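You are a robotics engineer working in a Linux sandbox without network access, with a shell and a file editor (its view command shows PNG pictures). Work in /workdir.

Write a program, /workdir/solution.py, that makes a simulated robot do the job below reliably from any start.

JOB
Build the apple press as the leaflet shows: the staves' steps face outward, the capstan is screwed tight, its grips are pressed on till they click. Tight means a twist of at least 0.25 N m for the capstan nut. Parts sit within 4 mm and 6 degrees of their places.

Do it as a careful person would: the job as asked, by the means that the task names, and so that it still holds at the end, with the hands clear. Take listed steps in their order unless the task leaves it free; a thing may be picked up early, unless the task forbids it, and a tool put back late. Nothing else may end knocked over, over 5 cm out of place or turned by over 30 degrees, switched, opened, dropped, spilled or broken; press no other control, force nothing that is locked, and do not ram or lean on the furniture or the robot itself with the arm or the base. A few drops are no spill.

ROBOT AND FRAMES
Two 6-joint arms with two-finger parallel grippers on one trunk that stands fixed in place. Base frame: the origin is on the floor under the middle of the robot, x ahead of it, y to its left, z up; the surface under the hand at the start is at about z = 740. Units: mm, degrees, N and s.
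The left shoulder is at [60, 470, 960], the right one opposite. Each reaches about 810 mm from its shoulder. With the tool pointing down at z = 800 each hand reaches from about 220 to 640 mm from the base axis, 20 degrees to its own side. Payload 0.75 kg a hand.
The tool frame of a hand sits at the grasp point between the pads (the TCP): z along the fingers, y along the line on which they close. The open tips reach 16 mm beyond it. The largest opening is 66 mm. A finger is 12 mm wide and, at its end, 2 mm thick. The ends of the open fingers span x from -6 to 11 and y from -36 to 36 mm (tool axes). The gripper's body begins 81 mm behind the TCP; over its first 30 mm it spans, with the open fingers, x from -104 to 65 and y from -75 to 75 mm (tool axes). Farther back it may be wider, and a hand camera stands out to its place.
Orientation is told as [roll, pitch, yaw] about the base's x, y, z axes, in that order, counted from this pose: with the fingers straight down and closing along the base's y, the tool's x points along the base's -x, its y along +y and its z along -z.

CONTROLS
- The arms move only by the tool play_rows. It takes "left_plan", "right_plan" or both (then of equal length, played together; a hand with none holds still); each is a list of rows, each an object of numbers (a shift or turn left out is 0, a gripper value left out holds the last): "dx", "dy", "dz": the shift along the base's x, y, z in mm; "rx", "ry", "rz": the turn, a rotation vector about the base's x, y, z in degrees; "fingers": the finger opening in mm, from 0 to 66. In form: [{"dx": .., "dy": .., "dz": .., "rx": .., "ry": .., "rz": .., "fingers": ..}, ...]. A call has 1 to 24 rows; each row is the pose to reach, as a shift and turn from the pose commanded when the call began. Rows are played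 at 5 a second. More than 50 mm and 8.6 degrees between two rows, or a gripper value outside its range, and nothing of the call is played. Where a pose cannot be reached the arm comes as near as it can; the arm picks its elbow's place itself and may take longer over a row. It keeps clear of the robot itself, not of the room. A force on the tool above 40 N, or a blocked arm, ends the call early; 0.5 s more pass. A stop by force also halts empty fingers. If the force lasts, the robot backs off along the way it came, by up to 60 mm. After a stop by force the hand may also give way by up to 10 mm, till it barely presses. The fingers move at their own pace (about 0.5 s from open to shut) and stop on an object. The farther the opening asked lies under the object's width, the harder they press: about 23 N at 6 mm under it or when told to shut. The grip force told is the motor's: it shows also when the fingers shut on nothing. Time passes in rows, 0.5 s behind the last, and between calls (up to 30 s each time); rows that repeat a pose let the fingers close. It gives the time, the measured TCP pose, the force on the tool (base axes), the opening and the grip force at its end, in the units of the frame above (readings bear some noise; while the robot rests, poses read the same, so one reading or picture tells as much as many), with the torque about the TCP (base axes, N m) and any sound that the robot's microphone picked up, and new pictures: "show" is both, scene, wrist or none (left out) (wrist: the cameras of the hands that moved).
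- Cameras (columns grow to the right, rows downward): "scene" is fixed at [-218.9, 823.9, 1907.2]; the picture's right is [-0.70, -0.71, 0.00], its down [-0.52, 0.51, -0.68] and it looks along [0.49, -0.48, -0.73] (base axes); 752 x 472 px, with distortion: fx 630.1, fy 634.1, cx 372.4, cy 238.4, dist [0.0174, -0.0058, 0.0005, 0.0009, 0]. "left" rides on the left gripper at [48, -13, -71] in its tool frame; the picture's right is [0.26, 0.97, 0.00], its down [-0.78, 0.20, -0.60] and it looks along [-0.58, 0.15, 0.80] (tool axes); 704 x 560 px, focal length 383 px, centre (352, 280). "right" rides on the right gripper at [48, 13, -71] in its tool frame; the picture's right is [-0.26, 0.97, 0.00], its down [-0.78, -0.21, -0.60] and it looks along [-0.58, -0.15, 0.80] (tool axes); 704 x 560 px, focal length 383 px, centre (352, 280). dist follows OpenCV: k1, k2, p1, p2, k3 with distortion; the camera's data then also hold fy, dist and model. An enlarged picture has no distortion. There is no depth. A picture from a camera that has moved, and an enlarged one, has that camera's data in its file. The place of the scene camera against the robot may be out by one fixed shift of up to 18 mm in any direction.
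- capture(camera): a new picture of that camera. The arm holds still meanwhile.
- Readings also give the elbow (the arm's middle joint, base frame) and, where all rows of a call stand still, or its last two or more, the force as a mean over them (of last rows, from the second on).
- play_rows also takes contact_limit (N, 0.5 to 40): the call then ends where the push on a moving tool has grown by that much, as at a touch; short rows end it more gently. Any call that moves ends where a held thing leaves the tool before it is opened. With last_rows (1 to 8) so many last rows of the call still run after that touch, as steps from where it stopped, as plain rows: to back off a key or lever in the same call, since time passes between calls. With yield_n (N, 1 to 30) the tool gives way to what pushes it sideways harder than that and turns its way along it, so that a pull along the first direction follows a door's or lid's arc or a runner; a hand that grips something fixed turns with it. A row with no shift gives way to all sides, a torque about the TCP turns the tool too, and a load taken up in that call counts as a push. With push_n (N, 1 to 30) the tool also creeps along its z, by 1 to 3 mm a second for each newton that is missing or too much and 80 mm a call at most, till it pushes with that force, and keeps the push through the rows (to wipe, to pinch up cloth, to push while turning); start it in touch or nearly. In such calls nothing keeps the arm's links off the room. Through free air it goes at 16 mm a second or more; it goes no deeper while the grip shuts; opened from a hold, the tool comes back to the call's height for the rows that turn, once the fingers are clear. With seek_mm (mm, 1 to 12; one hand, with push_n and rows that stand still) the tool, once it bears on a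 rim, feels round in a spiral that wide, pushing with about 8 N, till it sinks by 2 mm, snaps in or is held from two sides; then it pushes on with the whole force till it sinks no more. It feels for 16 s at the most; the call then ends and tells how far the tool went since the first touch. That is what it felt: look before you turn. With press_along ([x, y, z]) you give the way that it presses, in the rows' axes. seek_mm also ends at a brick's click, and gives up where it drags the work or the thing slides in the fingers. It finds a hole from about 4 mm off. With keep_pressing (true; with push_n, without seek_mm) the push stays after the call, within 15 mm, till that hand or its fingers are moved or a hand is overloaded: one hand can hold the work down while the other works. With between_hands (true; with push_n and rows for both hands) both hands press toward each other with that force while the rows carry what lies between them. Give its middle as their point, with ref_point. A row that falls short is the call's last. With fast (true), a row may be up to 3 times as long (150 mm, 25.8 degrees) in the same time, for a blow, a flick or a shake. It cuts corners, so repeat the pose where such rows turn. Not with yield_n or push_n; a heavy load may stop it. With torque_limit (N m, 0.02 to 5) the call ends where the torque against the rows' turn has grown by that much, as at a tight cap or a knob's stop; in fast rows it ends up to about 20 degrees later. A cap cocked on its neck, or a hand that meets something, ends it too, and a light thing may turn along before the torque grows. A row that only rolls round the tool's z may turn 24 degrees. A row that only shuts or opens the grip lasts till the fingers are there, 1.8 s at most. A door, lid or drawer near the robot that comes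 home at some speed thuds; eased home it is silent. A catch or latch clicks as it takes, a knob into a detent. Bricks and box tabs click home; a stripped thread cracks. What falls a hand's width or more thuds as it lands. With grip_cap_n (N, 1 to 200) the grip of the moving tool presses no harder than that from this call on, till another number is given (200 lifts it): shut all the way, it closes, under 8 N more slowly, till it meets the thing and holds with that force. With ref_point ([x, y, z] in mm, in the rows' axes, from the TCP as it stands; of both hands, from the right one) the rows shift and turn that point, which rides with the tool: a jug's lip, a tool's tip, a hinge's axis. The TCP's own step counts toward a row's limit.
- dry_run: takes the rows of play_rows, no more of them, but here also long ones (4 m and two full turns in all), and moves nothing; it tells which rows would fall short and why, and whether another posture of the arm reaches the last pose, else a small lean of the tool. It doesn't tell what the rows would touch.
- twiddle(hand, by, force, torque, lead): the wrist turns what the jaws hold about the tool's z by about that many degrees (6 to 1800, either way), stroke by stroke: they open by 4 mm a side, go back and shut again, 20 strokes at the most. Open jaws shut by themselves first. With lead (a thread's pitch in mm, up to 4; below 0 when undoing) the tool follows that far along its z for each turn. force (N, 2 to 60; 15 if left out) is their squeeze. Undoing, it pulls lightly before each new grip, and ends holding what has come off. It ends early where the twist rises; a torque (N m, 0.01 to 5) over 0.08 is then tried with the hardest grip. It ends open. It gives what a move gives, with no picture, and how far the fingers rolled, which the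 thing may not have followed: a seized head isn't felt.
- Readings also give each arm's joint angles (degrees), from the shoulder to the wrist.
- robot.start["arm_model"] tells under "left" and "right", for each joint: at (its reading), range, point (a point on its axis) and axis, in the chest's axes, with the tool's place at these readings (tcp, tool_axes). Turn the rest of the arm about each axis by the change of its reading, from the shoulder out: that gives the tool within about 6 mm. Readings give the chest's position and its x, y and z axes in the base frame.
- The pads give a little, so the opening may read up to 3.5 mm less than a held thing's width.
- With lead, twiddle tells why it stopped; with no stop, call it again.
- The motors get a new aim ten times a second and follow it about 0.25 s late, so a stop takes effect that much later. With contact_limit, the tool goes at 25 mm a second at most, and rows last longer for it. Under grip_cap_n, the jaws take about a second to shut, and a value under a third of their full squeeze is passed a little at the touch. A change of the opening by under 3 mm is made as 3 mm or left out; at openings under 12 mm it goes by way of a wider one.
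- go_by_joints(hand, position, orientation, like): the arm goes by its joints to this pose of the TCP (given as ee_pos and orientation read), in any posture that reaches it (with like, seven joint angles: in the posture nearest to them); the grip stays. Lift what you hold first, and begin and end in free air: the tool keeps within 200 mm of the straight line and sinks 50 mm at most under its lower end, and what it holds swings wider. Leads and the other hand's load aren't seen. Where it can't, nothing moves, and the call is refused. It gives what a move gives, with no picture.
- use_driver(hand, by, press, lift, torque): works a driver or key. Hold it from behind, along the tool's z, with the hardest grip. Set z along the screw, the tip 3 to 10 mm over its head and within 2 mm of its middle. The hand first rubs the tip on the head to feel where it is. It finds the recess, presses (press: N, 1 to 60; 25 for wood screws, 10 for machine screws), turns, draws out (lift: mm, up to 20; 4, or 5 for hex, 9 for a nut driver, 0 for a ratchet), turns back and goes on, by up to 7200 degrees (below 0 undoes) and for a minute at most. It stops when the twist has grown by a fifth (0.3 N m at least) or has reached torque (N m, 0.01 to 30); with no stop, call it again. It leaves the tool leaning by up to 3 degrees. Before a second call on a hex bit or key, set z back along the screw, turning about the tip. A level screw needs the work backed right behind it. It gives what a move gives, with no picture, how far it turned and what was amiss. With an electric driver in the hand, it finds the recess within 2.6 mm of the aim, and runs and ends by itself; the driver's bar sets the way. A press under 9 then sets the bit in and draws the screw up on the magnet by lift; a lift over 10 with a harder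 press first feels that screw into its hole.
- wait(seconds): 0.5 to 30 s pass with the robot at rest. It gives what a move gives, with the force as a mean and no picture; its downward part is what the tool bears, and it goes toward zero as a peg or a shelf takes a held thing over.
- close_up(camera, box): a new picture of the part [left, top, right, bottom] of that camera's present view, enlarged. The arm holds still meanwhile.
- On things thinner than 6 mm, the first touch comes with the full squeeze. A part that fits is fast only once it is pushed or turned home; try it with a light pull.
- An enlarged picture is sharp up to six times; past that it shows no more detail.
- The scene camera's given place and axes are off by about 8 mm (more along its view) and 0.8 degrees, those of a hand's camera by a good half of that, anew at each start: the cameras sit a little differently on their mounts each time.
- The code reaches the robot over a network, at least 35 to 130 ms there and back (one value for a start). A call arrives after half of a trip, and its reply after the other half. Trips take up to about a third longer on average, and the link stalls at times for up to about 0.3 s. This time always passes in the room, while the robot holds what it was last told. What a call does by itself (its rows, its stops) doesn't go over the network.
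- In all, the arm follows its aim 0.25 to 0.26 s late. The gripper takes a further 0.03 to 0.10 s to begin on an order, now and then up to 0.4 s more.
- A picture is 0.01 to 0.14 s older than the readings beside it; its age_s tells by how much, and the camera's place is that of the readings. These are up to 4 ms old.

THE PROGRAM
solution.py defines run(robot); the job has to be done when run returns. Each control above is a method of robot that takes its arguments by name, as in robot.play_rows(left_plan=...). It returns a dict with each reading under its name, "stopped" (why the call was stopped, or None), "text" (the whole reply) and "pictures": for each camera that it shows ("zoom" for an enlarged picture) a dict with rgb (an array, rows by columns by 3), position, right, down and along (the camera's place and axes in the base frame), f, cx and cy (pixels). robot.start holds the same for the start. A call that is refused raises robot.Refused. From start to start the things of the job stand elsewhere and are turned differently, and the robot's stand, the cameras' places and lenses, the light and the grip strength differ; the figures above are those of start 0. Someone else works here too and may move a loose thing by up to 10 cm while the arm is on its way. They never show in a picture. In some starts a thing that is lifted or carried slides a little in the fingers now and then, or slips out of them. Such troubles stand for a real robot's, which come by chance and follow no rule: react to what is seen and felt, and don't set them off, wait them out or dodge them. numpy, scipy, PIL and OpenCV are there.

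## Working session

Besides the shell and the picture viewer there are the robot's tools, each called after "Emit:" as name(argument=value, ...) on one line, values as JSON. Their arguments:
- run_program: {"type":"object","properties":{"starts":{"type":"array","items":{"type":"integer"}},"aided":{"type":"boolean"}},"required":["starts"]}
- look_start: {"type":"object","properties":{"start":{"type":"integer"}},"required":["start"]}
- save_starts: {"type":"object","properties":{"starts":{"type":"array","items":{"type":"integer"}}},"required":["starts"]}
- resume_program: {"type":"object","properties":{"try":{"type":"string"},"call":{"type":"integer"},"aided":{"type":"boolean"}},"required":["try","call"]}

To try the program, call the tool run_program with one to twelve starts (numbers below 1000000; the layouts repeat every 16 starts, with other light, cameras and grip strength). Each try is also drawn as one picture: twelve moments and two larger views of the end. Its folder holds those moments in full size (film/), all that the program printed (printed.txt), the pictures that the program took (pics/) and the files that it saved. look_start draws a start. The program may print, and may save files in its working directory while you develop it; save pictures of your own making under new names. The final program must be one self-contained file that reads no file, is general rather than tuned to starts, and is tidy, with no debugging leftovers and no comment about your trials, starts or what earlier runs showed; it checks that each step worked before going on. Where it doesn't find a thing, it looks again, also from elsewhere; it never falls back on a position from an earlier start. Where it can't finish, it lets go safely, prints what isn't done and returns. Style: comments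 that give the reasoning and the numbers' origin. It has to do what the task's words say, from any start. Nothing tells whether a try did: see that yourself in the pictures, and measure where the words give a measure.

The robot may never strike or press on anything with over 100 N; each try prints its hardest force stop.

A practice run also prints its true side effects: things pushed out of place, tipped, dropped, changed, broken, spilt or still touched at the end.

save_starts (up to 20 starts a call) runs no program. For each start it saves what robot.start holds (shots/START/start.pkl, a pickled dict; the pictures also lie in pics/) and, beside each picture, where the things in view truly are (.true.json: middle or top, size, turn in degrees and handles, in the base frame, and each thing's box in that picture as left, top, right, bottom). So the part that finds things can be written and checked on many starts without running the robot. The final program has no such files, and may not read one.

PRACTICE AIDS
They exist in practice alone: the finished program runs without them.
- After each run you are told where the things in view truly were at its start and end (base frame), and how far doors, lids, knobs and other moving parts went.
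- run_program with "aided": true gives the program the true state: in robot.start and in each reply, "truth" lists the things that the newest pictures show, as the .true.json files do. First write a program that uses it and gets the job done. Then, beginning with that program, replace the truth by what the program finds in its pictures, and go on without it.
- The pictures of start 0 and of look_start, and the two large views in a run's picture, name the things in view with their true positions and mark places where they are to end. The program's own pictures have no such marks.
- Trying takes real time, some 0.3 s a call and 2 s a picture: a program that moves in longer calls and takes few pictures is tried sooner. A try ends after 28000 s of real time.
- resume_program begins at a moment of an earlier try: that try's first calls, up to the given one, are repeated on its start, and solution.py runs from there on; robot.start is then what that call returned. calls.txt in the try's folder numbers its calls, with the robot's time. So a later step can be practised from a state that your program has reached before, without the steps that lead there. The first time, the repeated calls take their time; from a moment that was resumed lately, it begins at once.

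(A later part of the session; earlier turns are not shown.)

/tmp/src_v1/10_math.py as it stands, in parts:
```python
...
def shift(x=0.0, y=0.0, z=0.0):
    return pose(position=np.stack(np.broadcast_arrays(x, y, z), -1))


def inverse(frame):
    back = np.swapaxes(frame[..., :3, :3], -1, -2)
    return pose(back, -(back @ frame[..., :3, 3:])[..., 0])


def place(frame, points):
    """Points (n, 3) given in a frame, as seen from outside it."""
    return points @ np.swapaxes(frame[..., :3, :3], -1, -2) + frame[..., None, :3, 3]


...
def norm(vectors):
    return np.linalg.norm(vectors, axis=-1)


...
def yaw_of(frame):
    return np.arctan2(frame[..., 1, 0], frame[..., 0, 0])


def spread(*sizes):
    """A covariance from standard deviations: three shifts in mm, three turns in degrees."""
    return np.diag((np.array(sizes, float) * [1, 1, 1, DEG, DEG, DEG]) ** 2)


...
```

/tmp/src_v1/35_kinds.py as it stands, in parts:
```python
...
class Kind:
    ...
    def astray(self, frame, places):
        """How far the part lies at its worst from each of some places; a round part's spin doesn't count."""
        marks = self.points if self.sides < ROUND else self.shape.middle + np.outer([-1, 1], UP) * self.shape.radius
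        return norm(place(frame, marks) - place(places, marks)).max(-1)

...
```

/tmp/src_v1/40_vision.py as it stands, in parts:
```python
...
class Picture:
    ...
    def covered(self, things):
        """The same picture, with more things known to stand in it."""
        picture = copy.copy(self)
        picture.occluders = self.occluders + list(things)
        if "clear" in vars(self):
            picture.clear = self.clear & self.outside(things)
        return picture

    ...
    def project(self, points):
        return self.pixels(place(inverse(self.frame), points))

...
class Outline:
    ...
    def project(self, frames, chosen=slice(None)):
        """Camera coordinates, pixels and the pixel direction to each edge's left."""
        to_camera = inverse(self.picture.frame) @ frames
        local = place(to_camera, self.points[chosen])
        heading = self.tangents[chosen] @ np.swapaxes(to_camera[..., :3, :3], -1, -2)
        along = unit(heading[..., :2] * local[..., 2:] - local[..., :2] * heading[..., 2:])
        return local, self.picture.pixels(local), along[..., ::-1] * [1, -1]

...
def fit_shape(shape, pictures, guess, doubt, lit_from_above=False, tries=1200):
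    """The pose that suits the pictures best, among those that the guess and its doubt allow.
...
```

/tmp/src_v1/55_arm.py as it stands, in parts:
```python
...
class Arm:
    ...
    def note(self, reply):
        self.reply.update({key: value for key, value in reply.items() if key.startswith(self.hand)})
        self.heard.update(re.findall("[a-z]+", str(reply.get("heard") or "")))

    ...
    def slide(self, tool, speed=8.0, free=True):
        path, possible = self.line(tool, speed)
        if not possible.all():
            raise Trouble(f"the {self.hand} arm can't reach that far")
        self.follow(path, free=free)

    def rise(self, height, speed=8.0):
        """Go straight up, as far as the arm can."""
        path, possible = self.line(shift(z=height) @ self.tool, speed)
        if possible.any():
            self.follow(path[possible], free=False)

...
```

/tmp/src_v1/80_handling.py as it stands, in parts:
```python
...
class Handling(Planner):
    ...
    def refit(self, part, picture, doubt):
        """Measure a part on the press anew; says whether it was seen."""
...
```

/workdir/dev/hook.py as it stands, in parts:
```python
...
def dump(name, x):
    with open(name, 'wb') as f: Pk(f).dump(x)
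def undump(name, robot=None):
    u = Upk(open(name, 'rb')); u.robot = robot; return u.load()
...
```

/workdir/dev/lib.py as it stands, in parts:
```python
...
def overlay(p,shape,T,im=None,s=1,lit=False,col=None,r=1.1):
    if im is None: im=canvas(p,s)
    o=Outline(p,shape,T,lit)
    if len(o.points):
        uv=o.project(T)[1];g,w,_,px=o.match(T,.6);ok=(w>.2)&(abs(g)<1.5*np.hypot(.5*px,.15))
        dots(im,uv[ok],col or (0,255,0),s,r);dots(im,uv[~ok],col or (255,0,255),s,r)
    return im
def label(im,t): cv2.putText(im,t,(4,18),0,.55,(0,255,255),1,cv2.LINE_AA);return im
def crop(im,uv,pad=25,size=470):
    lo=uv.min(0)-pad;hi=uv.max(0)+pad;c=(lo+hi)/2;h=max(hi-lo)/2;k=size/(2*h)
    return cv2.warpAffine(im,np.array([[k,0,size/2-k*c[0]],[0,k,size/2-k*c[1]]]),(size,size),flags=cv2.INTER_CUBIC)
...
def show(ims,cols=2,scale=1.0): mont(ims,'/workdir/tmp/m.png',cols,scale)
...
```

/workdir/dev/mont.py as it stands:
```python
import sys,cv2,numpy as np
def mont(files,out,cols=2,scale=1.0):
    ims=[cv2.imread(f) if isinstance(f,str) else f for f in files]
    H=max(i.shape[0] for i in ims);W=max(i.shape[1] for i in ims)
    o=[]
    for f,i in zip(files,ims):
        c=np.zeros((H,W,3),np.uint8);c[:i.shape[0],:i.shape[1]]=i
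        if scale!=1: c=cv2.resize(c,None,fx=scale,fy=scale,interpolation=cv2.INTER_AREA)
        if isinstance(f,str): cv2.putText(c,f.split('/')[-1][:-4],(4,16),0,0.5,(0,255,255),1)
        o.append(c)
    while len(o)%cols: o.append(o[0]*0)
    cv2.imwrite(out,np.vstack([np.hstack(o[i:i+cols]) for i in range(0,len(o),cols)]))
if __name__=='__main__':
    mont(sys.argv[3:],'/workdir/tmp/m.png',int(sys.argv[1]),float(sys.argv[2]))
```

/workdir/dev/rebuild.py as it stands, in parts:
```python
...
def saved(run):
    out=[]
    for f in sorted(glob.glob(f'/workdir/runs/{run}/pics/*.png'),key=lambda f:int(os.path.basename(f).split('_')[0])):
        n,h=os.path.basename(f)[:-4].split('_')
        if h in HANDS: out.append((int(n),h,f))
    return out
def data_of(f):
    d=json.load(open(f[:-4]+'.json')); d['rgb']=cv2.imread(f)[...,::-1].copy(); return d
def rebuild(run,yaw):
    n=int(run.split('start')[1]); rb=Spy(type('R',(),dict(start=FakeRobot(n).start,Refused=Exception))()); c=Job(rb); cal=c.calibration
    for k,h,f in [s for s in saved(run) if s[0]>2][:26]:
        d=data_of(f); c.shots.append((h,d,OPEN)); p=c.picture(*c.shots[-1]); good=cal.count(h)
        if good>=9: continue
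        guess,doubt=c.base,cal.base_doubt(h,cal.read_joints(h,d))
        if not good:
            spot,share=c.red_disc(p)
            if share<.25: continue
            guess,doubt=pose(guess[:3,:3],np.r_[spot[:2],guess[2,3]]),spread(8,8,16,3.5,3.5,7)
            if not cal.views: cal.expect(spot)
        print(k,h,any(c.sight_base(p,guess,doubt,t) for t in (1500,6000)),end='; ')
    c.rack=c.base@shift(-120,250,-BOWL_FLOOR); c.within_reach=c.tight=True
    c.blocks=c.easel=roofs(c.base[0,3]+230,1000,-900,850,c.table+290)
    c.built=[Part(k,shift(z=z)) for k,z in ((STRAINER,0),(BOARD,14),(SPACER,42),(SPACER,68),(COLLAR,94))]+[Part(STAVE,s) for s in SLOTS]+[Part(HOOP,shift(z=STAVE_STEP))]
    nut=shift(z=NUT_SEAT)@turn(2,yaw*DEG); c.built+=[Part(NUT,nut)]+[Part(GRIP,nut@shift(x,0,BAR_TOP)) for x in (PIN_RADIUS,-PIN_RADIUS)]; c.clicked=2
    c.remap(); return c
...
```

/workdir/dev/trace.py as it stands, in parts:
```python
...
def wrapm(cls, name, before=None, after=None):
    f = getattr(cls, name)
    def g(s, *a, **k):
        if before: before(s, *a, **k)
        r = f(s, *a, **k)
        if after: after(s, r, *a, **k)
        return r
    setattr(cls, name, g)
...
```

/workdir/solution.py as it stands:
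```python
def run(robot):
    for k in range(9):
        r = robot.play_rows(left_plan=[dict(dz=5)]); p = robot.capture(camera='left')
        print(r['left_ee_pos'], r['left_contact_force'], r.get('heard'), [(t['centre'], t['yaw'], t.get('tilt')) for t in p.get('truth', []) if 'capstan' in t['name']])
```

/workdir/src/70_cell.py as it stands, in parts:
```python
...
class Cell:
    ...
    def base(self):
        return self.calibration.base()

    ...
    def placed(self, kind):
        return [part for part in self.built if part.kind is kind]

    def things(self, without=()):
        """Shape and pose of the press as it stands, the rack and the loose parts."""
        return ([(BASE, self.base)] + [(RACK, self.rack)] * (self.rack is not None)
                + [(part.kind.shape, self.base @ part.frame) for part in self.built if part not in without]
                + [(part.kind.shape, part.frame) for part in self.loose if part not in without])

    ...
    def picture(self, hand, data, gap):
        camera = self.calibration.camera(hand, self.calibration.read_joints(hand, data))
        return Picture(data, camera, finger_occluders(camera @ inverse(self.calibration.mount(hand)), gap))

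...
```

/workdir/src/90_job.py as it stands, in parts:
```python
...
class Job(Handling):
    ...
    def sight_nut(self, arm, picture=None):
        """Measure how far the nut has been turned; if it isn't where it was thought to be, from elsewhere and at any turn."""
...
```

```bash
cd /workdir; cat src/55_arm.py; cat dev/build.py; cat dev/x
```

```text
# ---------------------------------------------------------------- moving a soft arm

OPEN = 66.0


class Stopped(Trouble):
    """The robot ended a move by itself."""


class Friction:
    """How far a joint's aim must lie beyond the place where it is to stop.

    A joint sags with its load, and sticks within a band that widens with the load. The
    figures are the joints' measured lags in slow moves up and down; each settled move refines them.
    """

    def __init__(self):
        # Per joint, in degrees: sag per N m, band, band per N m, and a rest that follows what is carried.
        self.values = np.array([[0, 0.12, 0, 0], [-0.185, 0.73, 0.062, 0], [-0.14, 0.25, 0.08, 0],
                                [0, 0.12, 0, 0], [-0.5, 0.2, 0, 0], [0, 0.15, 0, 0]]) * DEG
        doubt = np.array([[0, 0.04, 0, 0.02], [0.02, 0.15, 0.015, 0.08], [0.04, 0.1, 0.02, 0.08],
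                          [0, 0.05, 0, 0.05], [0.3, 0.06, 0, 0.05], [0, 0.05, 0, 0.05]]) * DEG
        self.covariance = doubt[:, :, None] ** 2 * np.eye(4)

    @staticmethod
    def terms(load, way):
        return np.stack([load, way, way * abs(load), np.ones_like(load)], -1)

    def lead(self, load, way):
        return dot(self.terms(load, way), self.values)

    def learn(self, load, way, lead, noise):
        for joint in np.nonzero(way)[0]:
            terms, covariance = self.terms(load, way)[joint], self.covariance[joint]
            covariance[3, 3] += (0.015 * DEG) ** 2
            variance = terms @ covariance @ terms + noise[joint] ** 2
            surprise = lead[joint] - terms @ self.values[joint]
            if surprise ** 2 < 12 * variance:
                gain = covariance @ terms / variance
                self.values[joint] += gain * surprise
                covariance -= np.outer(gain, gain) * variance


class Arm:
    """One arm, commanded in true joint angles."""

    # Readings kept well inside the joints' ranges, away from a straight elbow or wrist,
    # and from postures in which the hand comes near its own arm.
    LOWEST = np.array([-110, -40, 33, -165, 14, -168]) * DEG
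    HIGHEST = np.array([110, 69, 145, 165, 114, 168]) * DEG
    # N m per radian that a joint trails its aim, and how many N m friction leaves unsure. The
    # lag tells a push far better than the force reading does, which is 20 N out along a stretched arm.
    STIFFNESS = np.array([110, 310, 410, 50, 115, 18.0])
    UNSURE = np.array([0.4, 2.0, 1.5, 3.0, 0.4, 1.0])

    def __init__(self, robot, hand, calibration, heard):
        self.robot, self.hand, self.calibration, self.heard = robot, hand, calibration, heard
        self.geometry, self.friction = calibration.geometry[hand], Friction()
        self.reply = {key: value for key, value in robot.start.items() if key.startswith(hand)}
        self.aim = read_tool(self.reply, hand)  # the pose last commanded, from which rows count
        self.anchored = False  # whether that pose is truly known
        self.held = None  # a part, with its pose in the tool's frame
        self.pinched = 0.0  # the gap at which the fingers first held it

    @property
    def offsets(self):
        return self.calibration.offsets(self.hand)

    @property
    def readings(self):
        return self.geometry.joints(read_tool(self.reply, self.hand))

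    @property
    def joints(self):
        return self.readings + self.offsets

    @property
    def tool(self):
        return self.geometry.tool(self.joints)

    @property
    def gap(self):
        return self.reply[self.hand + "_finger_gap"]

    def allows(self, joints, slack=0.0):
        return ((joints - self.offsets > self.LOWEST - slack) & (joints - self.offsets < self.HIGHEST + slack)).all(-1)

    def strain(self, joints):
        """A cost that grows toward the limits; a nearly straight elbow is the least exact."""
        room = np.minimum(joints - self.offsets - self.LOWEST, self.HIGHEST - joints + self.offsets)
        return dot(np.exp(-np.maximum(room, 0) / (np.array([6, 4, 12, 10, 8, 8]) * DEG)), [1, 1, 2, 1, 1.5, 1])

    def load(self, joints):
        """Gravity's torque on each joint in N m, from rough masses in kg."""
        shoulder, elbow, wrist, palm, tool = self.geometry.links(joints)
        at = [link[..., :3, 3] for link in (shoulder, elbow, wrist, tool)]
        masses = [(1, 0.8, 0.3 * at[0] + 0.7 * at[1]), (2, 0.75, 0.38 * at[1] + 0.62 * at[2]),
                  (4, 0.75, 0.57 * at[2] + 0.43 * at[3]), (4, self.held.kind.mass if self.held else 0, at[3])]
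        result = np.zeros(np.shape(joints))
        for joint, link in ((1, shoulder), (2, elbow), (4, palm)):
            for last, mass, centre in masses:
                if last >= joint:
                    result[..., joint] += 9.81e-3 * mass * dot(np.cross(UP, centre - link[..., :3, 3]), link[..., :3, 1])
        return result

    def note(self, reply):
        self.reply.update({key: value for key, value in reply.items() if key.startswith(self.hand)})
        self.heard.update(re.findall("[a-z]+", str(reply.get("heard") or "")))

    def anchor(self):
        """Command the present pose outright, since rows count from a pose that no reading tells."""
        aim = self.geometry.tool(self.readings + self.friction.lead(self.load(self.joints), np.zeros(6)))
        angles = Rotation.from_matrix((aim @ TOOL_DOWN)[:3, :3]).as_euler("xyz", degrees=True)
        with suppress(self.robot.Refused):  # then it is tried again before the next move
            self.note(self.robot.go_by_joints(hand=self.hand, position=aim[:3, 3].tolist(), orientation=angles.tolist(),
                                              like=list(self.reply[self.hand + "_joint angles"])))
            self.aim, self.anchored = aim, True

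    def play(self, path, ways, fingers=None):
        """Play true joint angles as rows, each led by what friction asks for the way that its joints go."""
        if not self.anchored:
            self.anchor()
        aims = []
        for aim in self.geometry.tool(path - self.offsets + self.friction.lead(self.load(path), ways)):
            last = aims[-1] if aims else self.aim
            step = step_of(inverse(last) @ aim)
            pieces = int(max(norm(step[:3]) / 48, norm(step[3:]) / (8.3 * DEG))) + 1
            aims += [last @ nudge(step * k / pieces) for k in range(1, pieces + 1)]
        for first in range(0, len(aims), 24):
            rows = []
            for aim in aims[first:first + 24]:
                change = np.r_[aim[:3, 3] - self.aim[:3, 3], step_of(aim @ inverse(self.aim))[3:] / DEG]
                rows.append(dict(zip(("dx", "dy", "dz", "rx", "ry", "rz"), change.tolist())))
                if fingers is not None:
                    rows[-1]["fingers"] = float(fingers)
            reply = self.robot.play_rows(**{self.hand + "_plan": rows})
            self.note(reply)
            self.aim = aim
            if reply["stopped"] or "out of reach" in reply["text"]:
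                self.aim, self.anchored = read_tool(reply, self.hand), False
                raise Stopped(f"the {self.hand} arm was stopped: {reply['stopped'] or 'out of reach'}")

    def follow(self, path, fingers=None, free=True, hold=2):
        """Go along joint angles, one row each, and rest with the aim in the middle of the sticking band.

        An aim left at the band's edge would let the arm creep on. Only a free move teaches
        the friction model.
        """
        start = self.joints
        steps = np.diff(np.r_[[start], path], axis=0)
        ways = np.clip(steps / (0.02 * DEG), -1, 1)
        path = np.r_[[start], path, np.repeat(path[-1:], hold + 1, 0)]
        ways = np.r_[0.8 * ways[:1], ways, np.repeat(ways[-1:], hold, 0), np.zeros((1, 6))]
        lead = self.friction.lead(self.load(path[-1]), ways[-2])
        self.play(path, ways, fingers)
        if free:
            went = (self.joints - path[max(len(path) - hold - 6, 0)]) * ways[-2]
            # Each call's aim comes out some 0.35 mm and 0.15 degrees off.
            noise = np.sqrt(np.linalg.inv(self.geometry.jacobian(path[-1])) ** 2 @ np.repeat([0.35, 0.15 * DEG], 3) ** 2)
            way = np.where((went > 0.03 * DEG) & (abs(ways[-2]) == 1), ways[-2], 0)
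            self.friction.learn(self.load(path[-1]), way, lead + path[-1] - self.joints, noise + 0.03 * DEG)

    def travel(self, corners, fingers=None, speed=30.0):
        """Go through joint-space corners, easing in and out of each leg; speed is in mm a row."""
        last = self.joints
        path = [] if fingers is None or abs(fingers - self.gap) < 2 else [last] * 2
        for corner in corners:
            rows = int(1.5 * self.distance(last, corner) / speed) + 2
            path += [last + (corner - last) * (1 - np.cos(np.pi * k / rows)) / 2 for k in range(1, rows + 1)]
            last = corner
        self.follow(np.array(path), fingers)

    @staticmethod
    def distance(first, second):
        """About how far the hand's parts travel between two postures."""
        return norm((second - first) * [600, 600, 400, 260, 260, 200])

    def line(self, tool, speed):
        """Joint angles along a straight line to a tool pose, and which of them the arm can get to."""
        step = step_of(inverse(self.tool) @ tool)
        rows = int((norm(step[:3]) + 100 * norm(step[3:])) / speed) + 1
        path = self.geometry.joints(self.tool @ nudge(step * np.arange(1, rows + 1)[:, None] / rows))
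        return path, np.minimum.accumulate(self.allows(path, np.array([5, 1, 5, 6, 6, 4]) * DEG))

    def slide(self, tool, speed=8.0, free=True):
        path, possible = self.line(tool, speed)
        if not possible.all():
            raise Trouble(f"the {self.hand} arm can't reach that far")
        self.follow(path, free=free)

    def rise(self, height, speed=8.0):
        """Go straight up, as far as the arm can."""
        path, possible = self.line(shift(z=height) @ self.tool, speed)
        if possible.any():
            self.follow(path[possible], free=False)

    def settle(self, tool, point=np.zeros(3), within=0.6, tries=4):
        """Correct till a point that rides with the tool is over its place; height may be off by more."""
        def error():
            return norm((place(self.tool, point[None]) - place(tool, point[None]))[0] * [1, 1, 0.4])

        for _ in range(tries):
            if error() < within and norm(step_of(inverse(tool) @ self.tool)[3:]) < 0.6 * DEG:
                break
            self.follow(self.geometry.joints(tool)[None])
        if error() > within + 4:
            self.anchored = False
            raise Trouble(f"the {self.hand} hand stays {error():.0f} mm off its aim")

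    def set_fingers(self, opening, rows=3):
        self.play(np.repeat(self.joints[None], rows, 0), np.zeros((rows, 6)), opening)

    def levers(self, point):
        """N m on each joint for a newton along x, y and z at a point that rides with the tool."""
        jacobian = self.geometry.jacobian(self.joints)
        return (jacobian[:3] + np.cross(jacobian[3:].T, self.tool[:3, :3] @ point).T) / 1000

    def push(self, point, force):
        """Aim so far past the present posture that a point which can't move pushes with this force, and no other way."""
        aim = self.joints + force @ self.levers(point) / self.STIFFNESS
        self.play(np.repeat(aim[None], 6, 0), np.zeros((6, 6)))

    def felt(self, point, aim):
        """The force with which a point pushes, from how far the joints trail an aim."""
        levers = self.levers(point) / self.UNSURE
        return np.linalg.solve(levers @ levers.T + np.eye(3) / 30 ** 2, levers @ ((aim - self.joints) * self.STIFFNESS / self.UNSURE))
"""python3 dev/build.py [extra.py ...] -> solution.py (src/*.py + extras); also importable: from build import L"""
import glob,sys,os
def text(extra=()):
    return ''.join(open(f).read() for f in sorted(glob.glob('/workdir/src/*.py'))+list(extra))
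if __name__=='__main__':
    open('/workdir/solution.py','w').write(text(sys.argv[1:]))
#!/bin/bash
cd /workdir/dev; PYTHONPATH=$PYTHONPATH:/workdir/dev python3 "$@"
```

```bash
cd /workdir; sed -n 280,400p src/70_cell.py; sed -n 1,25p dev/trace.py
```

```text
            if self.rack is not None:
                self.blocks = self.easel = STAND  # the others were only assumed
                self.observe(pictures)
                self.find_blocks(pictures)
                return
            pictures = []
        raise Trouble("the stave rack isn't to be seen")

    def find_rack(self, pictures):
        pictures = [picture.covered(self.things()) for picture in pictures]
        for frame in candidates(FULL_RACK, pictures, *self.area, Relief(self.table, self.things()), 2):
            fit = measure(FULL_RACK, pictures, frame, 5, 4)
            if fit:
                self.rack = fit.frame
                self.loose += [Part(STAVE, self.rack @ spot) for spot in RACK_PLACES]
                return

    def find_blocks(self, pictures):
        """Wherever no picture shows bare table and no known thing explains it, something as tall as the leaflet stands."""
        low, high = self.area
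        grid = level_grid([self.base[0, 3] + 120, low[1] + 30], high + [150, 110], self.table, 5)
        painted, view = paint_map([picture.covered([]) for picture in pictures], "table", grid)
        bare = cv2.morphologyEx(((painted > 0.5) & (view > 0)).any(0).astype(np.uint8), cv2.MORPH_OPEN, np.ones((3, 3)))
        hidden = (bare == 0) & (Relief(self.table, self.things()).height(grid, 8) <= self.table)
        hidden = cv2.morphologyEx(hidden.astype(np.uint8), cv2.MORPH_OPEN, np.ones((11, 11)))
        hidden = cv2.dilate(hidden, np.ones((3, 3)))
        hidden[-1] = 1
        # Each strip of the table counts as blocked from its first hidden point to the far edge.
        x, y, _ = grid[hidden.argmax(0), np.arange(grid.shape[1])].T
        self.blocks = roofs(x - 2.5, 1000, y - 2.5, y + 2.5, self.table + LEAFLET_HEIGHT)
        self.easel = easel(x, y, self.table)
        self.remap()

    def observe(self, pictures, measured=None):
        """Bring the parts that lie flat on the table, but for one just measured, up to date; says whether any has gone or turned up."""
        before, unseen = list(self.loose), []
        for part in (part for part in before if part is not measured and part.kind is not STAVE):
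            views = [paint_share(part.kind, picture.covered(self.things([part])), part.frame, "table") for picture in pictures]
            bare = [bare for bare, visible in views if visible > 0.6]
            if not bare:
                unseen.append(part)
            elif min(bare) > 0.45:
                self.lose(part)
        pictures = [picture.covered(self.things() + [(TABLE_RIM, self.base)]) for picture in pictures]
        for kind in (kind for kind in PARTS if kind is not STAVE):
            # A part that isn't in view where it was may have been moved into view.
            moved = [part for part in unseen if part.kind is kind]
            count = self.missing()[kind] + len(moved)
            frames = candidates(kind, pictures, *self.area, self.hunting_ground(), count + 2) if count else []
            for fit in sorted(filter(None, (measure(kind, pictures, frame, 4, 6) for frame in frames)), key=lambda fit: -fit.share):
                part = Part(kind, fit.frame)
                if fit.share < 0.56 or not (self.missing()[kind] or moved) or any(part.overlaps(other) for other in self.loose):
                    continue
                if not self.missing()[kind]:
                    moved.sort(key=lambda other: -norm(other.middle - part.middle))
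                    self.loose.remove(moved.pop())
                self.loose.append(part)
                pictures = [picture.covered([(kind.shape, fit.frame)]) for picture in pictures]
        if self.loose != before:
            self.remap()
        return self.loose != before

    def lose(self, part):
        """Forget a part that isn't where it was thought to be, but for a place to look for it."""
        if part in self.built:
            self.built.remove(part)
            self.last_seen[part.kind] = self.base @ part.frame
        else:
            self.loose.remove(part)
            self.last_seen[part.kind] = part.frame
        self.remap()

    def clues(self, kind, pictures):
        return [Clues(picture, kind, self.things(), (TABLE_TOP, self.base)) for picture in pictures]

    def search(self, kind, reaches):
        """Look for a missing part, however it lies, in ever wider squares round its last place; says whether it was found."""
        near, ground = Part(kind, self.last_seen.setdefault(kind, self.base)).middle, self.hunting_ground()
        near = np.r_[np.clip(near[:2], *self.area), min(near[2], self.relief.height(near, 8) + 10)]
        pictures, tried = [], []
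        self.surround(near, pictures, 3)
        for reach in reaches:
            low, high = np.clip([near[:2] - reach, near[:2] + reach], *self.area)
            points = level_grid(low, high, 0.0, 30).reshape(-1, 3)
            points[:, 2] = np.minimum(ground.height(points, 4) + 8, self.table + 200)
            self.scan(points, pictures)
            # Among things of its own paint a part may show nothing but its edges, so its last place is always tried.
            for spot in suspects(kind, self.clues(kind, pictures), ground, low, high, 3) + [near]:
                if all(norm((spot - other)[:2]) > 25 for other in tried):
                    tried.append(spot)
                    if self.pin_down(kind, spot, pictures, ground):
                        return True
        return False

    def pin_down(self, kind, spot, pictures, ground):
        """Find a part's pose near a spot. A doubtful find gets further pictures, as does one that might lie another way round."""
        for count in (3, 5):
            clues = self.clues(kind, self.surround(spot, pictures, count))
            views = [clue.picture.covered(self.things()) for clue in clues]
            frames = hunt(kind, clues, ground, spot, self.last_seen[kind]) if len(clues) > 1 else []
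            fits = [fit_any_way(kind, views, frame, self.table) for frame in frames]
            merit, fit = max(((plausibility(kind, clues, ground, fit), fit) for fit in fits), key=lambda pair: pair[0], default=(0, None))
            if merit < 0.3:
                break
            part = Part(kind, fit.frame)
            clear = all(other.surplus < fit.surplus - 2 * CLEAR_LEAD for other in flip_fits(kind, views, fit.frame)[1:])
            if merit > 0.55 and clear and norm(part.middle - spot) < 60 or merit > 0.45 and count > 3:
                self.loose.append(part)
                self.remap()
                return True
            spot = part.middle
        return False


# ======== tracing
NAMES = {id(k.shape): k.name for k in KINDS.values()}; NAMES[id(BASE)] = 'base'
QUIET = [False]
_fit = fit_shape
def fit_shape(shape, pictures, guess, doubt, *a, **k):
    f = _fit(shape, pictures, guess, doubt, *a, **k)
    if not QUIET[0] and (f.share > .4 or sys._getframe(1).f_code.co_name != '<genexpr>'): print('     fit %s %s %.2f/%d' % (sys._getframe(1).f_code.co_name, NAMES[id(shape)], f.share, f.count), (f.frame - guess)[:3, 3].round(1), (step_of(f.frame @ inverse(guess))[3:] / DEG).round(1))
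    return f
import sys
def wrapm(cls, name, before=None, after=None):
    f = getattr(cls, name)
    def g(s, *a, **k):
        if before: before(s, *a, **k)
        r = f(s, *a, **k)
        if after: after(s, r, *a, **k)
        return r
    setattr(cls, name, g)
def _plan(s, p, *a):
    if p is None: print('  #%d plan NONE' % s.robot.n); return
    print('  #%d plan' % s.robot.n, p.part.kind.name, p.arm.hand, 'final' if p.final else 'RELAY>%s %s' % (p.goal[:2, 3].round(), p.goal[2, :3].round(1)), '%.1f' % p.cost, 'w %.0f' % p.width, 'at', p.part.frame[:3, 3].round(), 'lean %.0f/%.0f' % (np.arccos(-p.tool[2, 2]) / DEG, np.arccos(-(p.goal @ inverse(p.in_hand))[2, 2]) / DEG))
wrapm(Handling, 'take', before=_plan)
wrapm(Planner, 'plan_shove', after=lambda s, p, part: print('  #%d SHOVE' % s.robot.n, part.kind.name, part.middle.round(), p and (p.arm.hand, round(p.cost, 1), p.travel[:2, 3].round(), 'stave' if p.grasp else 'hand')))
wrapm(Cell, 'search', before=lambda s, k, r: (print('  #%d SEARCH' % s.robot.n, k.name, r, s.last_seen.get(k, np.eye(4))[:3, 3].round()), QUIET.__setitem__(0, True)), after=lambda s, r, k, *a: (print('  #%d SEARCHED' % s.robot.n, r, r and s.loose[-1].frame[:3, 3].round(1), r and s.loose[-1].frame[2, :3].round(2), 'cpu %.0f' % time.process_time()), QUIET.__setitem__(0, False)))
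```

```bash
cd /workdir; cat src/80_handling.py
```

```text
# ---------------------------------------------------------------- taking and setting down

def apart(kind, first, second):
    """How far any point of a part lies from where it would be at another pose."""
    return norm(place(first, kind.points) - place(second, kind.points)).max(-1)


class Handling(Planner):
    """Moves parts, and deals with those that have been moved or have slipped."""

    tight = False  # whether the capstan nut is screwed home

    def find(self, kind, every=False):
        """The loose parts of a kind. A lost one is looked for nearby; all over the table too, if no other is left or every one is wanted."""
        def known():
            return [part for part in self.loose if part.kind is kind]

        while self.missing()[kind] and kind in self.last_seen and self.search(kind, (110, 220)):
            pass
        while self.missing()[kind] and (every or not known()) and self.search(kind, (110, 300, 1000)):
            pass
        self.last_seen.pop(kind, None)
        if not known():
            raise Trouble(f"the {kind.name} isn't to be found")
        return known()

    def look_at(self, arm, kind, frame, tool, again=False):
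        """A picture of a part from a little behind and above a tool pose, where the arm errs as it will there; again, from elsewhere."""
        back, up, side = RANDOM.uniform([0, 15, -25 - 35 * again], [100, 90, 25 + 35 * again], (150, 3)).T
        joints = arm.geometry.joints(shift(z=up) @ tool @ shift(0, side, -back))
        joints = joints[arm.allows(joints)]
        joints = joints[self.bodies[arm.hand].clearance(self.relief, joints, OPEN) > 10]
        if not len(joints):
            joints = self.nearest(arm, vantage_points(arm, frame[:3, 3], (180, 320), (45, 90)))[None]
        upper = place(frame, kind.points[kind.normals @ frame[2, :3] > -0.1])
        seen = in_view(arm, joints, upper[::len(upper) // 60 + 1], self.relief).mean(1)
        away, fresh = (norm((arm.geometry.tool(joints) - other)[:, :3, 3]) for other in (tool, arm.tool))
        self.go(arm, joints[np.argmax(seen - away / 600 + again * fresh / 300 - 0.1 * arm.strain(joints))], OPEN)
        return self.shoot(arm)

    def approach(self, plan):
        """Come to just above the grasp, measuring the part from farther off and again from there."""
        arm, part, kind, planned = plan.arm, plan.part, plan.part.kind, plan.part.frame
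        for again in (False, True):
            picture = self.look_at(arm, kind, planned, plan.tool, again)
            if fit := measure(kind, [picture.covered(self.things([part]))], planned, 3, 3, 0.15):
                part.frame = fit.frame
                self.remap()
                break
        else:
            self.lose(part)
        if self.observe([picture], part) or not fit or apart(kind, part.frame, planned) > 8:
            raise Trouble(f"things round the {kind.name} aren't where they were")
        self.go(arm, arm.geometry.joints(raised(plan.tool, 30)), taking_gap(plan.width))
        fit = fit_shape(kind.shape, [self.shoot(arm).covered(self.things([part]))], part.frame,
                        resting_doubt(kind, part.frame, 1, 1))
        if fit.count > 40 and fit.share < 0.3:
            raise Trouble(f"the {kind.name} has moved")

    def pinch(self, plan):
        """Come down to the grasp and close on the part. If it isn't as wide as it should be, it doesn't lie as was thought."""
        arm, tool = plan.arm, plan.tool
        try:
            arm.slide(raised(tool, 8))
            arm.settle(raised(tool, 8), PAD, 1.2)
            arm.slide(tool, 3)
            arm.settle(tool, PAD, 1.0, 2)
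            arm.set_fingers(0, 5)
            if not -4.5 < arm.gap - plan.width < 2.5:  # the pads give, so the gap reads up to 3.5 mm under the width
                raise Trouble(f"the {arm.hand} fingers closed to {arm.gap:.0f} mm, not {plan.width:.0f}")
        except Trouble:
            self.lose(plan.part)
            arm.set_fingers(taking_gap(plan.width))
            arm.slide(raised(tool, 25), free=False)
            raise

    def take(self, plan):
        arm, part = plan.arm, plan.part
        self.approach(plan)
        self.pinch(plan)
        in_hand = inverse(arm.tool) @ part.frame
        arm.held, arm.pinched = Part(part.kind, shift(y=(plan.in_hand - in_hand)[1, 3]) @ in_hand), arm.gap  # the pads centre it
        self.loose.remove(part)
        self.remap()
        if part.kind is not STAVE or part.frame[2, 2] < 0.9:  # an upright stave may stand in a groove
            self.draw_out(arm)
        self.lift_clear(arm)
        if self.check_hold(arm) and norm(step_of(inverse(in_hand) @ arm.held.frame)[3:]) > 15 * DEG:
            raise Trouble(f"the {part.kind.name} has swung in the fingers")

    def draw_out(self, arm):
        """Move a part sideways that lies on the table under or close beside something, like the spout, on which it would catch."""
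        moves = pose(position=(turn(2, np.arange(16) * np.pi / 8)[:, None] @ shift(np.arange(0, 71, 5), 0, 4))[..., :3, 3])
        points = place(moves @ arm.tool @ arm.held.frame, arm.held.kind.points)
        under, close = ((self.relief.height(points, layer) > points[..., 2] + 4).mean(-1) for layer in (0, 5))
        if close[0, 0] and points[..., 2].min() < self.table + 8:
            steps = close[:, 1:] + 0.002 * self.pose_costs(arm, moves[:, 1:] @ arm.tool, [arm.gap], 40, self.relief)
            costs = np.where(close[:, 1:], np.inf, np.where(under[:, 1:] > under[0, 0], np.inf, steps).cumsum(1))
            if costs.min() < np.inf:
                goal = moves[:, 1:].reshape(-1, 4, 4)[costs.argmin()] @ arm.tool
                arm.rise(4, 2)
                arm.slide(goal, 4, free=False)

    def lift_clear(self, arm):
        """Go straight up till the held part is out of whatever it stood in or on."""
        heights = np.arange(35, 140, 10)
        points = place(shift(z=heights) @ arm.tool @ arm.held.frame, arm.held.kind.points)
        arm.rise(heights[np.argmax(self.relief.clearance(points).min(1) > 2)], 6)

    def check_hold(self, arm):
        """Measure how the part sits in the fingers. Gives the picture with the part covered, or None if it can't be made out."""
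        held = arm.held
        if held.kind is STAVE and arm.pinched - 2.5 > arm.gap > 1:
            # Seen from its end, a stave hardly shows a slide; but the fingers have passed from its body to its thin top.
            arm.pinched, held.frame = arm.gap, held.frame @ shift(z=-17)
            raise Trouble("the stave has slid down in the fingers")
        picture = self.shoot(arm)
        tool = picture.frame @ inverse(self.calibration.mount(arm.hand))
        # The pads fix the part along their line; it may shift between them and swing about that line.
        lever = np.eye(6)
        lever[:3, 3:] = np.cross(np.eye(3), held.frame[:3, 3] - PAD).T
        for slide, swing in ((1.5, 2.5), (5, 12), (7, 35)):
            doubt = respread(lever @ spread(slide, 0.6, slide, 1.5, swing, 1.5) @ lever.T, held.frame)
            fit = fit_shape(held.kind.shape, [picture.covered(self.things())], tool @ held.frame, doubt)
            if fit.share > 0.5:
                held.frame = inverse(tool) @ fit.frame
                return picture.covered([(held.kind.shape, fit.frame)])
        return None

    def sight_support(self, arm, picture, support):
        """Measure what the held part goes on in the same picture as the part, so that the arm's errors drop out."""
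        if support is None:
            self.sight_base(picture.covered(self.things()[1:]), self.base, self.calibration.base_doubt(arm.hand, arm.readings))
        else:
            self.refit(support, picture, spread(2, 2, 2, 1, 1, 2.5))

    def refit(self, part, picture, doubt):
        """Measure a part on the press anew; says whether it was seen."""
        guess = part.frame
        if part.kind is NUT:  # the spindle holds it, so errors needn't add up from fit to fit
            guess = shift(z=NUT_SEAT if self.tight else guess[2, 3]) @ turn(2, yaw_of(guess))
        fit = fit_shape(part.kind.shape, [picture.covered(self.things([part]))], self.base @ guess, doubt)
        if fit.count < 30 or fit.found < 0.42 * fit.count + 10:  # the fewer the edges, the more easily they fit by chance
            return False
        change = inverse(self.base) @ fit.frame @ inverse(part.frame)
        for moved in [part] + self.placed(GRIP) * (part.kind is NUT):  # the grips ride on the nut
            moved.frame = change @ moved.frame
        for slot, stave in product(SLOTS, self.placed(STAVE) * (part.kind is HOOP)):  # and the staves' tops go with the hoop
            if apart(STAVE, slot, stave.frame) < 20:
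                stave.frame = nudge(np.r_[slot[:3, 3], np.cross(UP, part.frame[:3, 3]) / STAVE_TOP]) @ pose(slot[:3, :3])
        self.remap()
        return True

    def insert(self, plan, seats, entry, rest, support=None):
        """Lower the held part to rest mm above one of its seats, and give that seat in the base's frame.

        Seats are given on the support, or else on the base. Entry is the height over a seat at which the part first engages.
        """
        arm, held = plan.arm, plan.arm.held

        def goals():
            return self.base @ (np.eye(4) if support is None else support.frame) @ seats

        def tool_at(rise, offset=(0, 0)):
            return shift(*offset, rise) @ goals()[chosen] @ inverse(held.frame)

        chosen = apart(held.kind, goals(), plan.goal).argmin()
        self.go(arm, arm.geometry.joints(tool_at(entry + 18)))
        # A picture tells least about distance, so further tries go along the line of sight first.
        sight = unit((arm.tool @ held.frame - arm.tool @ arm.geometry.mount)[:2, 3])
        for along, across in ((0, 0), (0, 0), (2, 0), (-2, 0), (0, 2), (0, -2), (4, 0), (-4, 0)):
            offset = along * sight + across * sight[::-1] * [1, -1]
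            for _ in range(3):
                before = tool_at(0)
                if not (picture := self.check_hold(arm)):
                    raise Trouble(f"the {held.kind.name} can't be made out in the fingers")
                self.sight_support(arm, picture, support)
                if apart(held.kind, held.frame, plan.in_hand) > 6:
                    if (goal := self.easiest(arm, shift(z=rest) @ goals(), entry + 10)) is None:
                        raise Trouble(f"the {held.kind.name} sits too badly in the fingers")
                    chosen = apart(held.kind, goals(), goal).argmin()
                if apart(held.kind, tool_at(0) @ held.frame, before @ held.frame) < 4:
                    break
                self.go(arm, arm.geometry.joints(tool_at(entry + 14)))
            arm.slide(tool_at(entry + 5, offset), 4)
            arm.settle(tool_at(entry + 5, offset), held.frame[:3, 3])
            arm.slide(tool_at(max(entry - 9, rest), offset), 2, free=False)
            if (arm.tool @ held.frame - goals()[chosen])[2, 3] < entry - 4:
                arm.slide(tool_at(rest), 5, free=False)
                return inverse(self.base) @ goals()[chosen]
            arm.slide(tool_at(entry + 14), 4, free=False)
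        raise Trouble(f"the {held.kind.name} doesn't go in")

    def lay_down(self, arm, spot):
        """Set the held part on the table."""
        held = arm.held
        self.go(arm, arm.geometry.joints(shift(z=25) @ spot @ inverse(held.frame)))
        with suppress(Trouble):
            self.check_hold(arm)
        tool = spot @ inverse(held.frame)
        arm.slide(shift(z=6) @ tool, 5)
        arm.settle(shift(z=6) @ tool, held.frame[:3, 3], 2.0)
        arm.slide(shift(z=-3) @ tool, 1.5, free=False)
        spot = pose(spot[:3, :3], np.r_[(arm.tool @ held.frame)[:2, 3], spot[2, 3]])
        self.release(arm, self.loose, spot, 40)

    def release(self, arm, parts, frame, rise):
        """Let go of the held part, which then is one of these parts and at this pose."""
        arm.set_fingers(leaving_gap(arm.gap + 1), 4)
        parts.append(Part(arm.held.kind, frame))
        arm.held = None
        self.remap()
        arm.rise(rise)

    def put_aside(self, arm):
        """Set the held part on a free spot: in its usual way of lying, or in another, or else at whatever slant the hand can manage."""
        kind, spots = arm.held.kind, self.free_spots(arm.held.kind, arm)
        level = (spots[:, None] @ kind.likes).reshape(-1, 4, 4)
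        usual = angle_between(level[:, 2, :3], kind.rests[0, 2, :3]) < 0.1
        hanging = pose((shut_hands()[::7] @ arm.held.frame)[:, :3, :3]) @ shift(*-kind.shape.middle)
        hanging = shift(z=-place(hanging, kind.points)[..., 2].min(1)) @ hanging
        floors = shift(*np.unique(place(spots, kind.shape.middle[None])[:, 0, :2].round(-1), axis=0).T, self.table)
        for goals in (level[usual], level[~usual], (floors[:, None] @ hanging).reshape(-1, 4, 4)):
            if (goal := self.easiest(arm, goals, 30)) is not None:
                self.lay_down(arm, goal)
                if not kind.is_level(goal):  # it topples
                    self.lose(self.loose[-1])
                return
        raise Trouble(f"the {kind.name} can't be set down anywhere")

    def recover(self):
        """After a trouble, leave the hands empty and in free air."""
        for arm in (arm for arm in self.arms.values() if arm.hand not in self.away):
            if arm.held:
                arm.set_fingers(0)
                if arm.gap < 1:
                    self.last_seen[arm.held.kind] = arm.tool @ arm.held.frame
                    arm.held = None
            if arm.held:
                self.lift_clear(arm)
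                self.put_aside(arm)
            elif self.bodies[arm.hand].clearance(self.relief, arm.joints[None], arm.gap)[0] < 15:
                arm.rise(40)

    def shove(self, plan):
        """Make a push. A stave that serves for it is stood back in its place."""
        arm, part, tool = plan.arm, plan.part, plan.start
        if plan.grasp:
            self.take(plan.grasp)
            self.go(arm, arm.geometry.joints(shift(z=45) @ plan.start @ inverse(arm.held.frame)))
            self.check_hold(arm)
            tool = plan.start @ inverse(arm.held.frame)
        else:
            self.go(arm, arm.geometry.joints(shift(z=40) @ tool), 0)
        arm.slide(tool, 5)
        arm.settle(tool, TIP, 2.0, 2)
        part.frame = plan.travel @ part.frame
        self.lose(part)
        arm.slide(plan.travel @ tool, 4, free=False)
        arm.slide(shift(*-8 * unit(plan.travel[:3, 3])) @ arm.tool, 4, free=False)
        arm.rise(45)
        if plan.grasp:
            home = inverse(self.base) @ plan.grasp.part.frame
            self.release(arm, self.loose, self.base @ self.insert(plan.grasp, home[None], RACK_TOP - RACK_PLACES[0, 2, 3], 0), 40)

    def bring(self, kind, seats, entry, rest, finish, support=None):
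        """Take a part of a kind to one of its seats, by way of pushes and spots on the table if need be, and finish it there."""
        for _ in range(6):
            if strays := self.strays(kind):
                self.move_aside(strays)
                continue
            parts, goals = self.find(kind), self.base @ (np.eye(4) if support is None else support.frame) @ seats
            for part in parts:
                if kind.astray(part.frame, goals).min() < 4:  # it fell into its place
                    self.loose.remove(part)
                    self.built.append(Part(kind, inverse(self.base) @ goals[apart(kind, part.frame, goals).argmin()]))
                    return
            plan = self.plan(parts, shift(z=rest + 1) @ goals, entry - rest + 18)
            if isinstance(plan, Shove):
                self.shove(plan)
                continue
            self.take(plan)
            if plan.final:
                finish(plan.arm, self.insert(plan, seats, entry, rest, support))
                return
            self.lay_down(plan.arm, plan.goal)
        raise Trouble(f"no grasp gets the {kind.name} to its place")

    def bring_forward(self, coming):
        """Move one of the parts that the press would shut in, and say whether there was any.

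        For each kind, coming gives what will stand on the press when its turn comes.
        """
        def shut_in(part):
            later = self.relief_of(self.things([other for other in self.loose if other is not part]) + coming[part.kind])
            return min(self.take_costs(arm, part, later).min() for arm in self.arms.values()) > 4.5

        parts = self.strays() or [part for kind in coming for part in self.find(kind, every=True) if shut_in(part)]
        if parts:
            self.move_aside(parts)
        return bool(parts)

    def strays(self, wanted=None):
        """The parts that have fallen on the press, but for those of a wanted kind. Whatever has gone missing is looked for first."""
        for kind in list(self.last_seen):
            self.find(kind)
        return [part for part in self.loose if part.kind is not wanted and self.on_press(part)]

    def move_aside(self, parts):
        """Lay one of these parts on a free spot in easy reach, or else push one."""
        for part in parts:
            takes = {(arm, part): self.take_costs(arm, part, self.relief) for arm in self.arms.values()}
            if plan := self.plan_relay(takes, {arm: np.zeros((1, len(part.kind.grasps[1]))) for arm in self.arms.values()}):
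                self.take(plan)
                self.lay_down(plan.arm, plan.goal)
                return
        if not (plan := cheapest(map(self.plan_shove, parts))):
            raise Trouble(f"no hand can get at the {parts[0].kind.name}")
        self.shove(plan)
```

```bash
cd /workdir; sed -i "s/c.clicked=2/c.heard['snap']=2/" dev/rebuild.py
cat > /tmp/e.py <<'E'
from rebuild import *
import rebuild as R
ims=[]
for n,yaw in ((99,161),(96,-103),(97,-127),(98,-128),(100,143),(103,77),(108,20),(110,67)):
    run='047_start%d'%n; c=R.rebuild(run,yaw); print()
    dump('/workdir/tmp/ck_s%d.pkl'%n,(setattr(c,'shots',deque(maxlen=60)),c)[1])
    for k,h,f in saved(run)[-1:]:
        d=data_of(f); c.shots.append((h,d,OPEN)); p=c.picture(*c.shots[-1])
        nut=c.placed(NUT)[0]
        print(n,k,h,'nut',c.refit(nut,p,spread(.7,.7,3,1.5,1.5,45)),yaw_of(nut.frame)/DEG)
        im=overlay(p,NUT.shape,c.base@nut.frame)
        for g in c.placed(GRIP):
            seat=g.frame
            fit=fit_shape(GRIP.shape,[p.covered(c.things([g]))],c.base@seat,spread(2,2,2,2,2,.1))
            ok=c.refit(g,p,spread(2,2,2,2,2,.1))
            print('   grip',ok,'%.2f/%d'%(fit.share,fit.count),GRIP.astray(g.frame,seat),(g.frame-seat)[:3,3])
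            im=overlay(p,GRIP.shape,fit.frame,im); g.frame=seat
        ims.append(label(crop(im,p.project(place(c.base@nut.frame,np.array([[90.,0,40],[-90,0,40],[0,0,0]]))),30,380),str(n)))
show(ims,4)
E
time dev/x /tmp/e.py 2>&1 | grep -v '^[0-9]* \(left\|right\) \(True\|False\)'
```

```text
99 737 left nut True 161.69286378401645
   grip False 0.36/131 0.0 [0. 0. 0.]
   grip True 0.87/130 1.315362135680275 [ 0.98 -0.63 -0.2 ]
96 780 left nut True -103.38558431693235
   grip True 0.88/63 0.748453916732001 [ 0.1  -0.38  0.26]
   grip True 0.86/96 1.1320972303556691 [-1.06  0.24  0.05]
97 878 left nut True -126.69623694859283
   grip True 0.89/127 0.419025624501005 [ 0.18 -0.13  0.35]
   grip True 0.97/70 0.8791155649220338 [ 0.57 -0.11  0.54]
98 882 left nut True -126.99299696840716
   grip True 0.88/119 0.46628020734590614 [ 0.13 -0.44 -0.05]
   grip True 0.86/94 1.1537990975447245 [ 1.12 -0.2   0.05]
100 754 left nut True 143.29522715365803
   grip True 0.84/102 0.9042943949096228 [ 0.43 -0.15  0.63]
   grip True 0.85/128 1.9811526427428774 [ 1.11 -0.43 -1.14]
103 813 left nut True 77.52716297951086
   grip True 0.87/87 0.8948727426952733 [-0.15  0.11 -0.85]
   grip True 0.88/87 0.5834331151727595 [-0.27 -0.11  0.47]
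108 783 left nut True 19.730038544320717
   grip True 0.87/78 1.0945238524794054 [ 0.65 -0.84  0.11]
   grip True 0.82/133 1.40385941530408 [ 0.36 -1.13 -0.73]
110 806 left nut True 67.29449248524475
   grip True 0.89/105 1.5190613274790552 [-1.05 -0.01 -1.04]
   grip True 0.85/83 0.746406235980132 [-0.12 -0.66 -0.07]
real	0m58.523s
user	0m56.259s
sys	0m1.271s
```

View /workdir/tmp/m.png

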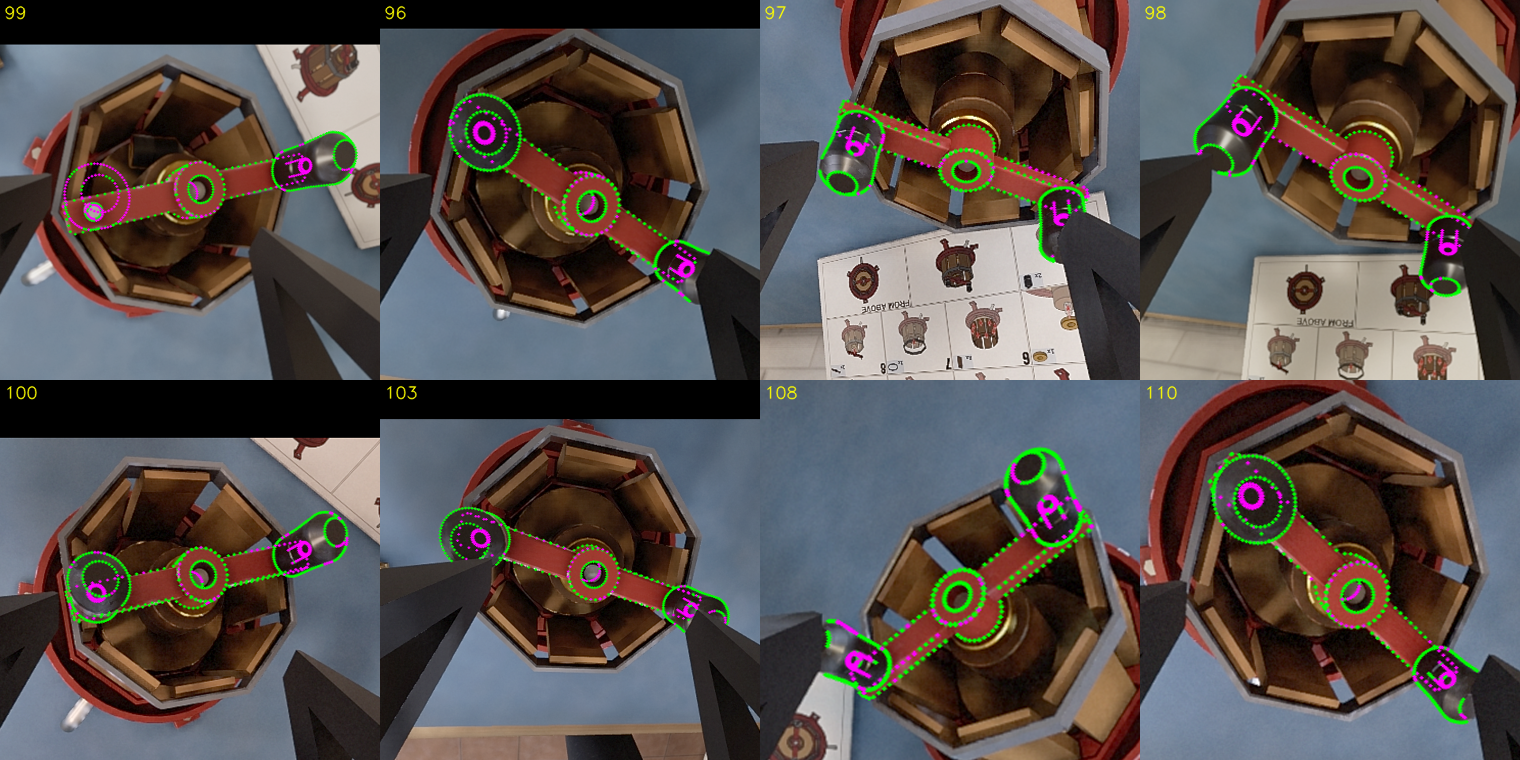

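```bash
cd /workdir; cat dev/probe.py | head -40; sed -n 655,680p runs/047_start99/calls.txt | cut -c1-150; ls runs | tail -22; ls runs/045_start85 | tail -12;  cat > /tmp/e.py <<'E'
from lib import *
c=undump('/workdir/tmp/ck_0668.pkl'); print(c.heard, [type(a.heard) for a in c.arms.values()], c.tried, c.centred, c.away, yaw_of(c.placed(NUT)[0].frame)/DEG)
E
dev/x /tmp/e.py
```

```text
def run(robot):
    for k in range(9):
        r = robot.play_rows(left_plan=[dict(dz=5)]); p = robot.capture(camera='left')
        print(r['left_ee_pos'], r['left_contact_force'], r.get('heard'), [(t['centre'], t['yaw'], t.get('tilt')) for t in p.get('truth', []) if 'capstan' in t['name']])
655 1625.7 s play_rows
656 1626.9 s play_rows
657 1632.3 s play_rows
658 1635.1 s play_rows
659 1638.0 s play_rows
660 1640.4 s play_rows
661 1642.2 s play_rows
662 1644.0 s play_rows
663 1645.9 s play_rows
664 1648.3 s play_rows
665 1653.8 s play_rows
666 1656.4 s play_rows
667 1659.3 s play_rows
668 1660.9 s play_rows
669 1662.5 s play_rows
670 1664.1 s play_rows
671 1665.8 s play_rows
672 1667.6 s play_rows
673 1669.8 s play_rows
674 1672.4 s play_rows
675 1675.7 s play_rows
676 1675.8 s capture
677 1681.6 s play_rows
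678 1684.4 s play_rows
045_start85
045_start86
045_start88
045_start89
045_start90
045_start91
045_start93
045_start95
046_start95
047_start100
047_start103
047_start108
047_start110
047_start96
047_start97
047_start98
047_start99
048_start99
049_start99
050_start99
051_start99
052_start99
ck_0644.pkl
ck_0651.pkl
ck_0690.pkl
ck_0697.pkl
ck_0709.pkl
ck_0711.pkl
film
film.png
log.pkl
pics
printed.txt
solution.py
set() [<class 'set'>, <class 'set'>] False False set() 161.36655828781926
```

```bash
cd /workdir; cat > dev/r.py <<'E'

RESUME = '/workdir/tmp/ck_0668.pkl'
def FIX(c):
    c.heard = Counter(snap=2); c.checked = False
    for a in c.arms.values(): a.heard = c.heard; a.note(c.robot.start); a.anchored = False
    c.away = {'right'}; arm = c.arms['left']
    back = (c.base @ c.placed(NUT)[0].frame)[:3, 1]
    arm.slide(shift(*10 * back) @ arm.tool, 3, free=False); arm.rise(40)
    c.sight_nut(arm)
    return c
def _see(s, r, *a):
    p = s.robot.capture(camera=s.hand); tip = place(inverse(s.calibration.base()) @ s.tool, TIP[None])[0]
    print('   tip r %.1f b %.1f z %.1f' % (norm(tip[:2]), np.arctan2(tip[1], tip[0]) / DEG % 360, tip[2] - NUT_SEAT), s.reply[s.hand + '_contact_force'], dict(s.heard),
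          [(t['name'][8:], t['centre'], t['yaw'], t.get('tilt')) for t in p.get('truth', []) if 'capstan' in t['name']])
wrapm(Arm, 'felt', after=lambda s, r, point, aim: (print('     felt', r.round(1), ((aim - s.joints) / DEG).round(1)), _see(s, r)))
wrapm(Job, 'poise', after=lambda s, r, *a: (print(r[0].tool), _see(r[0], r)))
E
python3 dev/build.py dev/hook.py dev/trace.py dev/r.py
```

```text
(no output)
```

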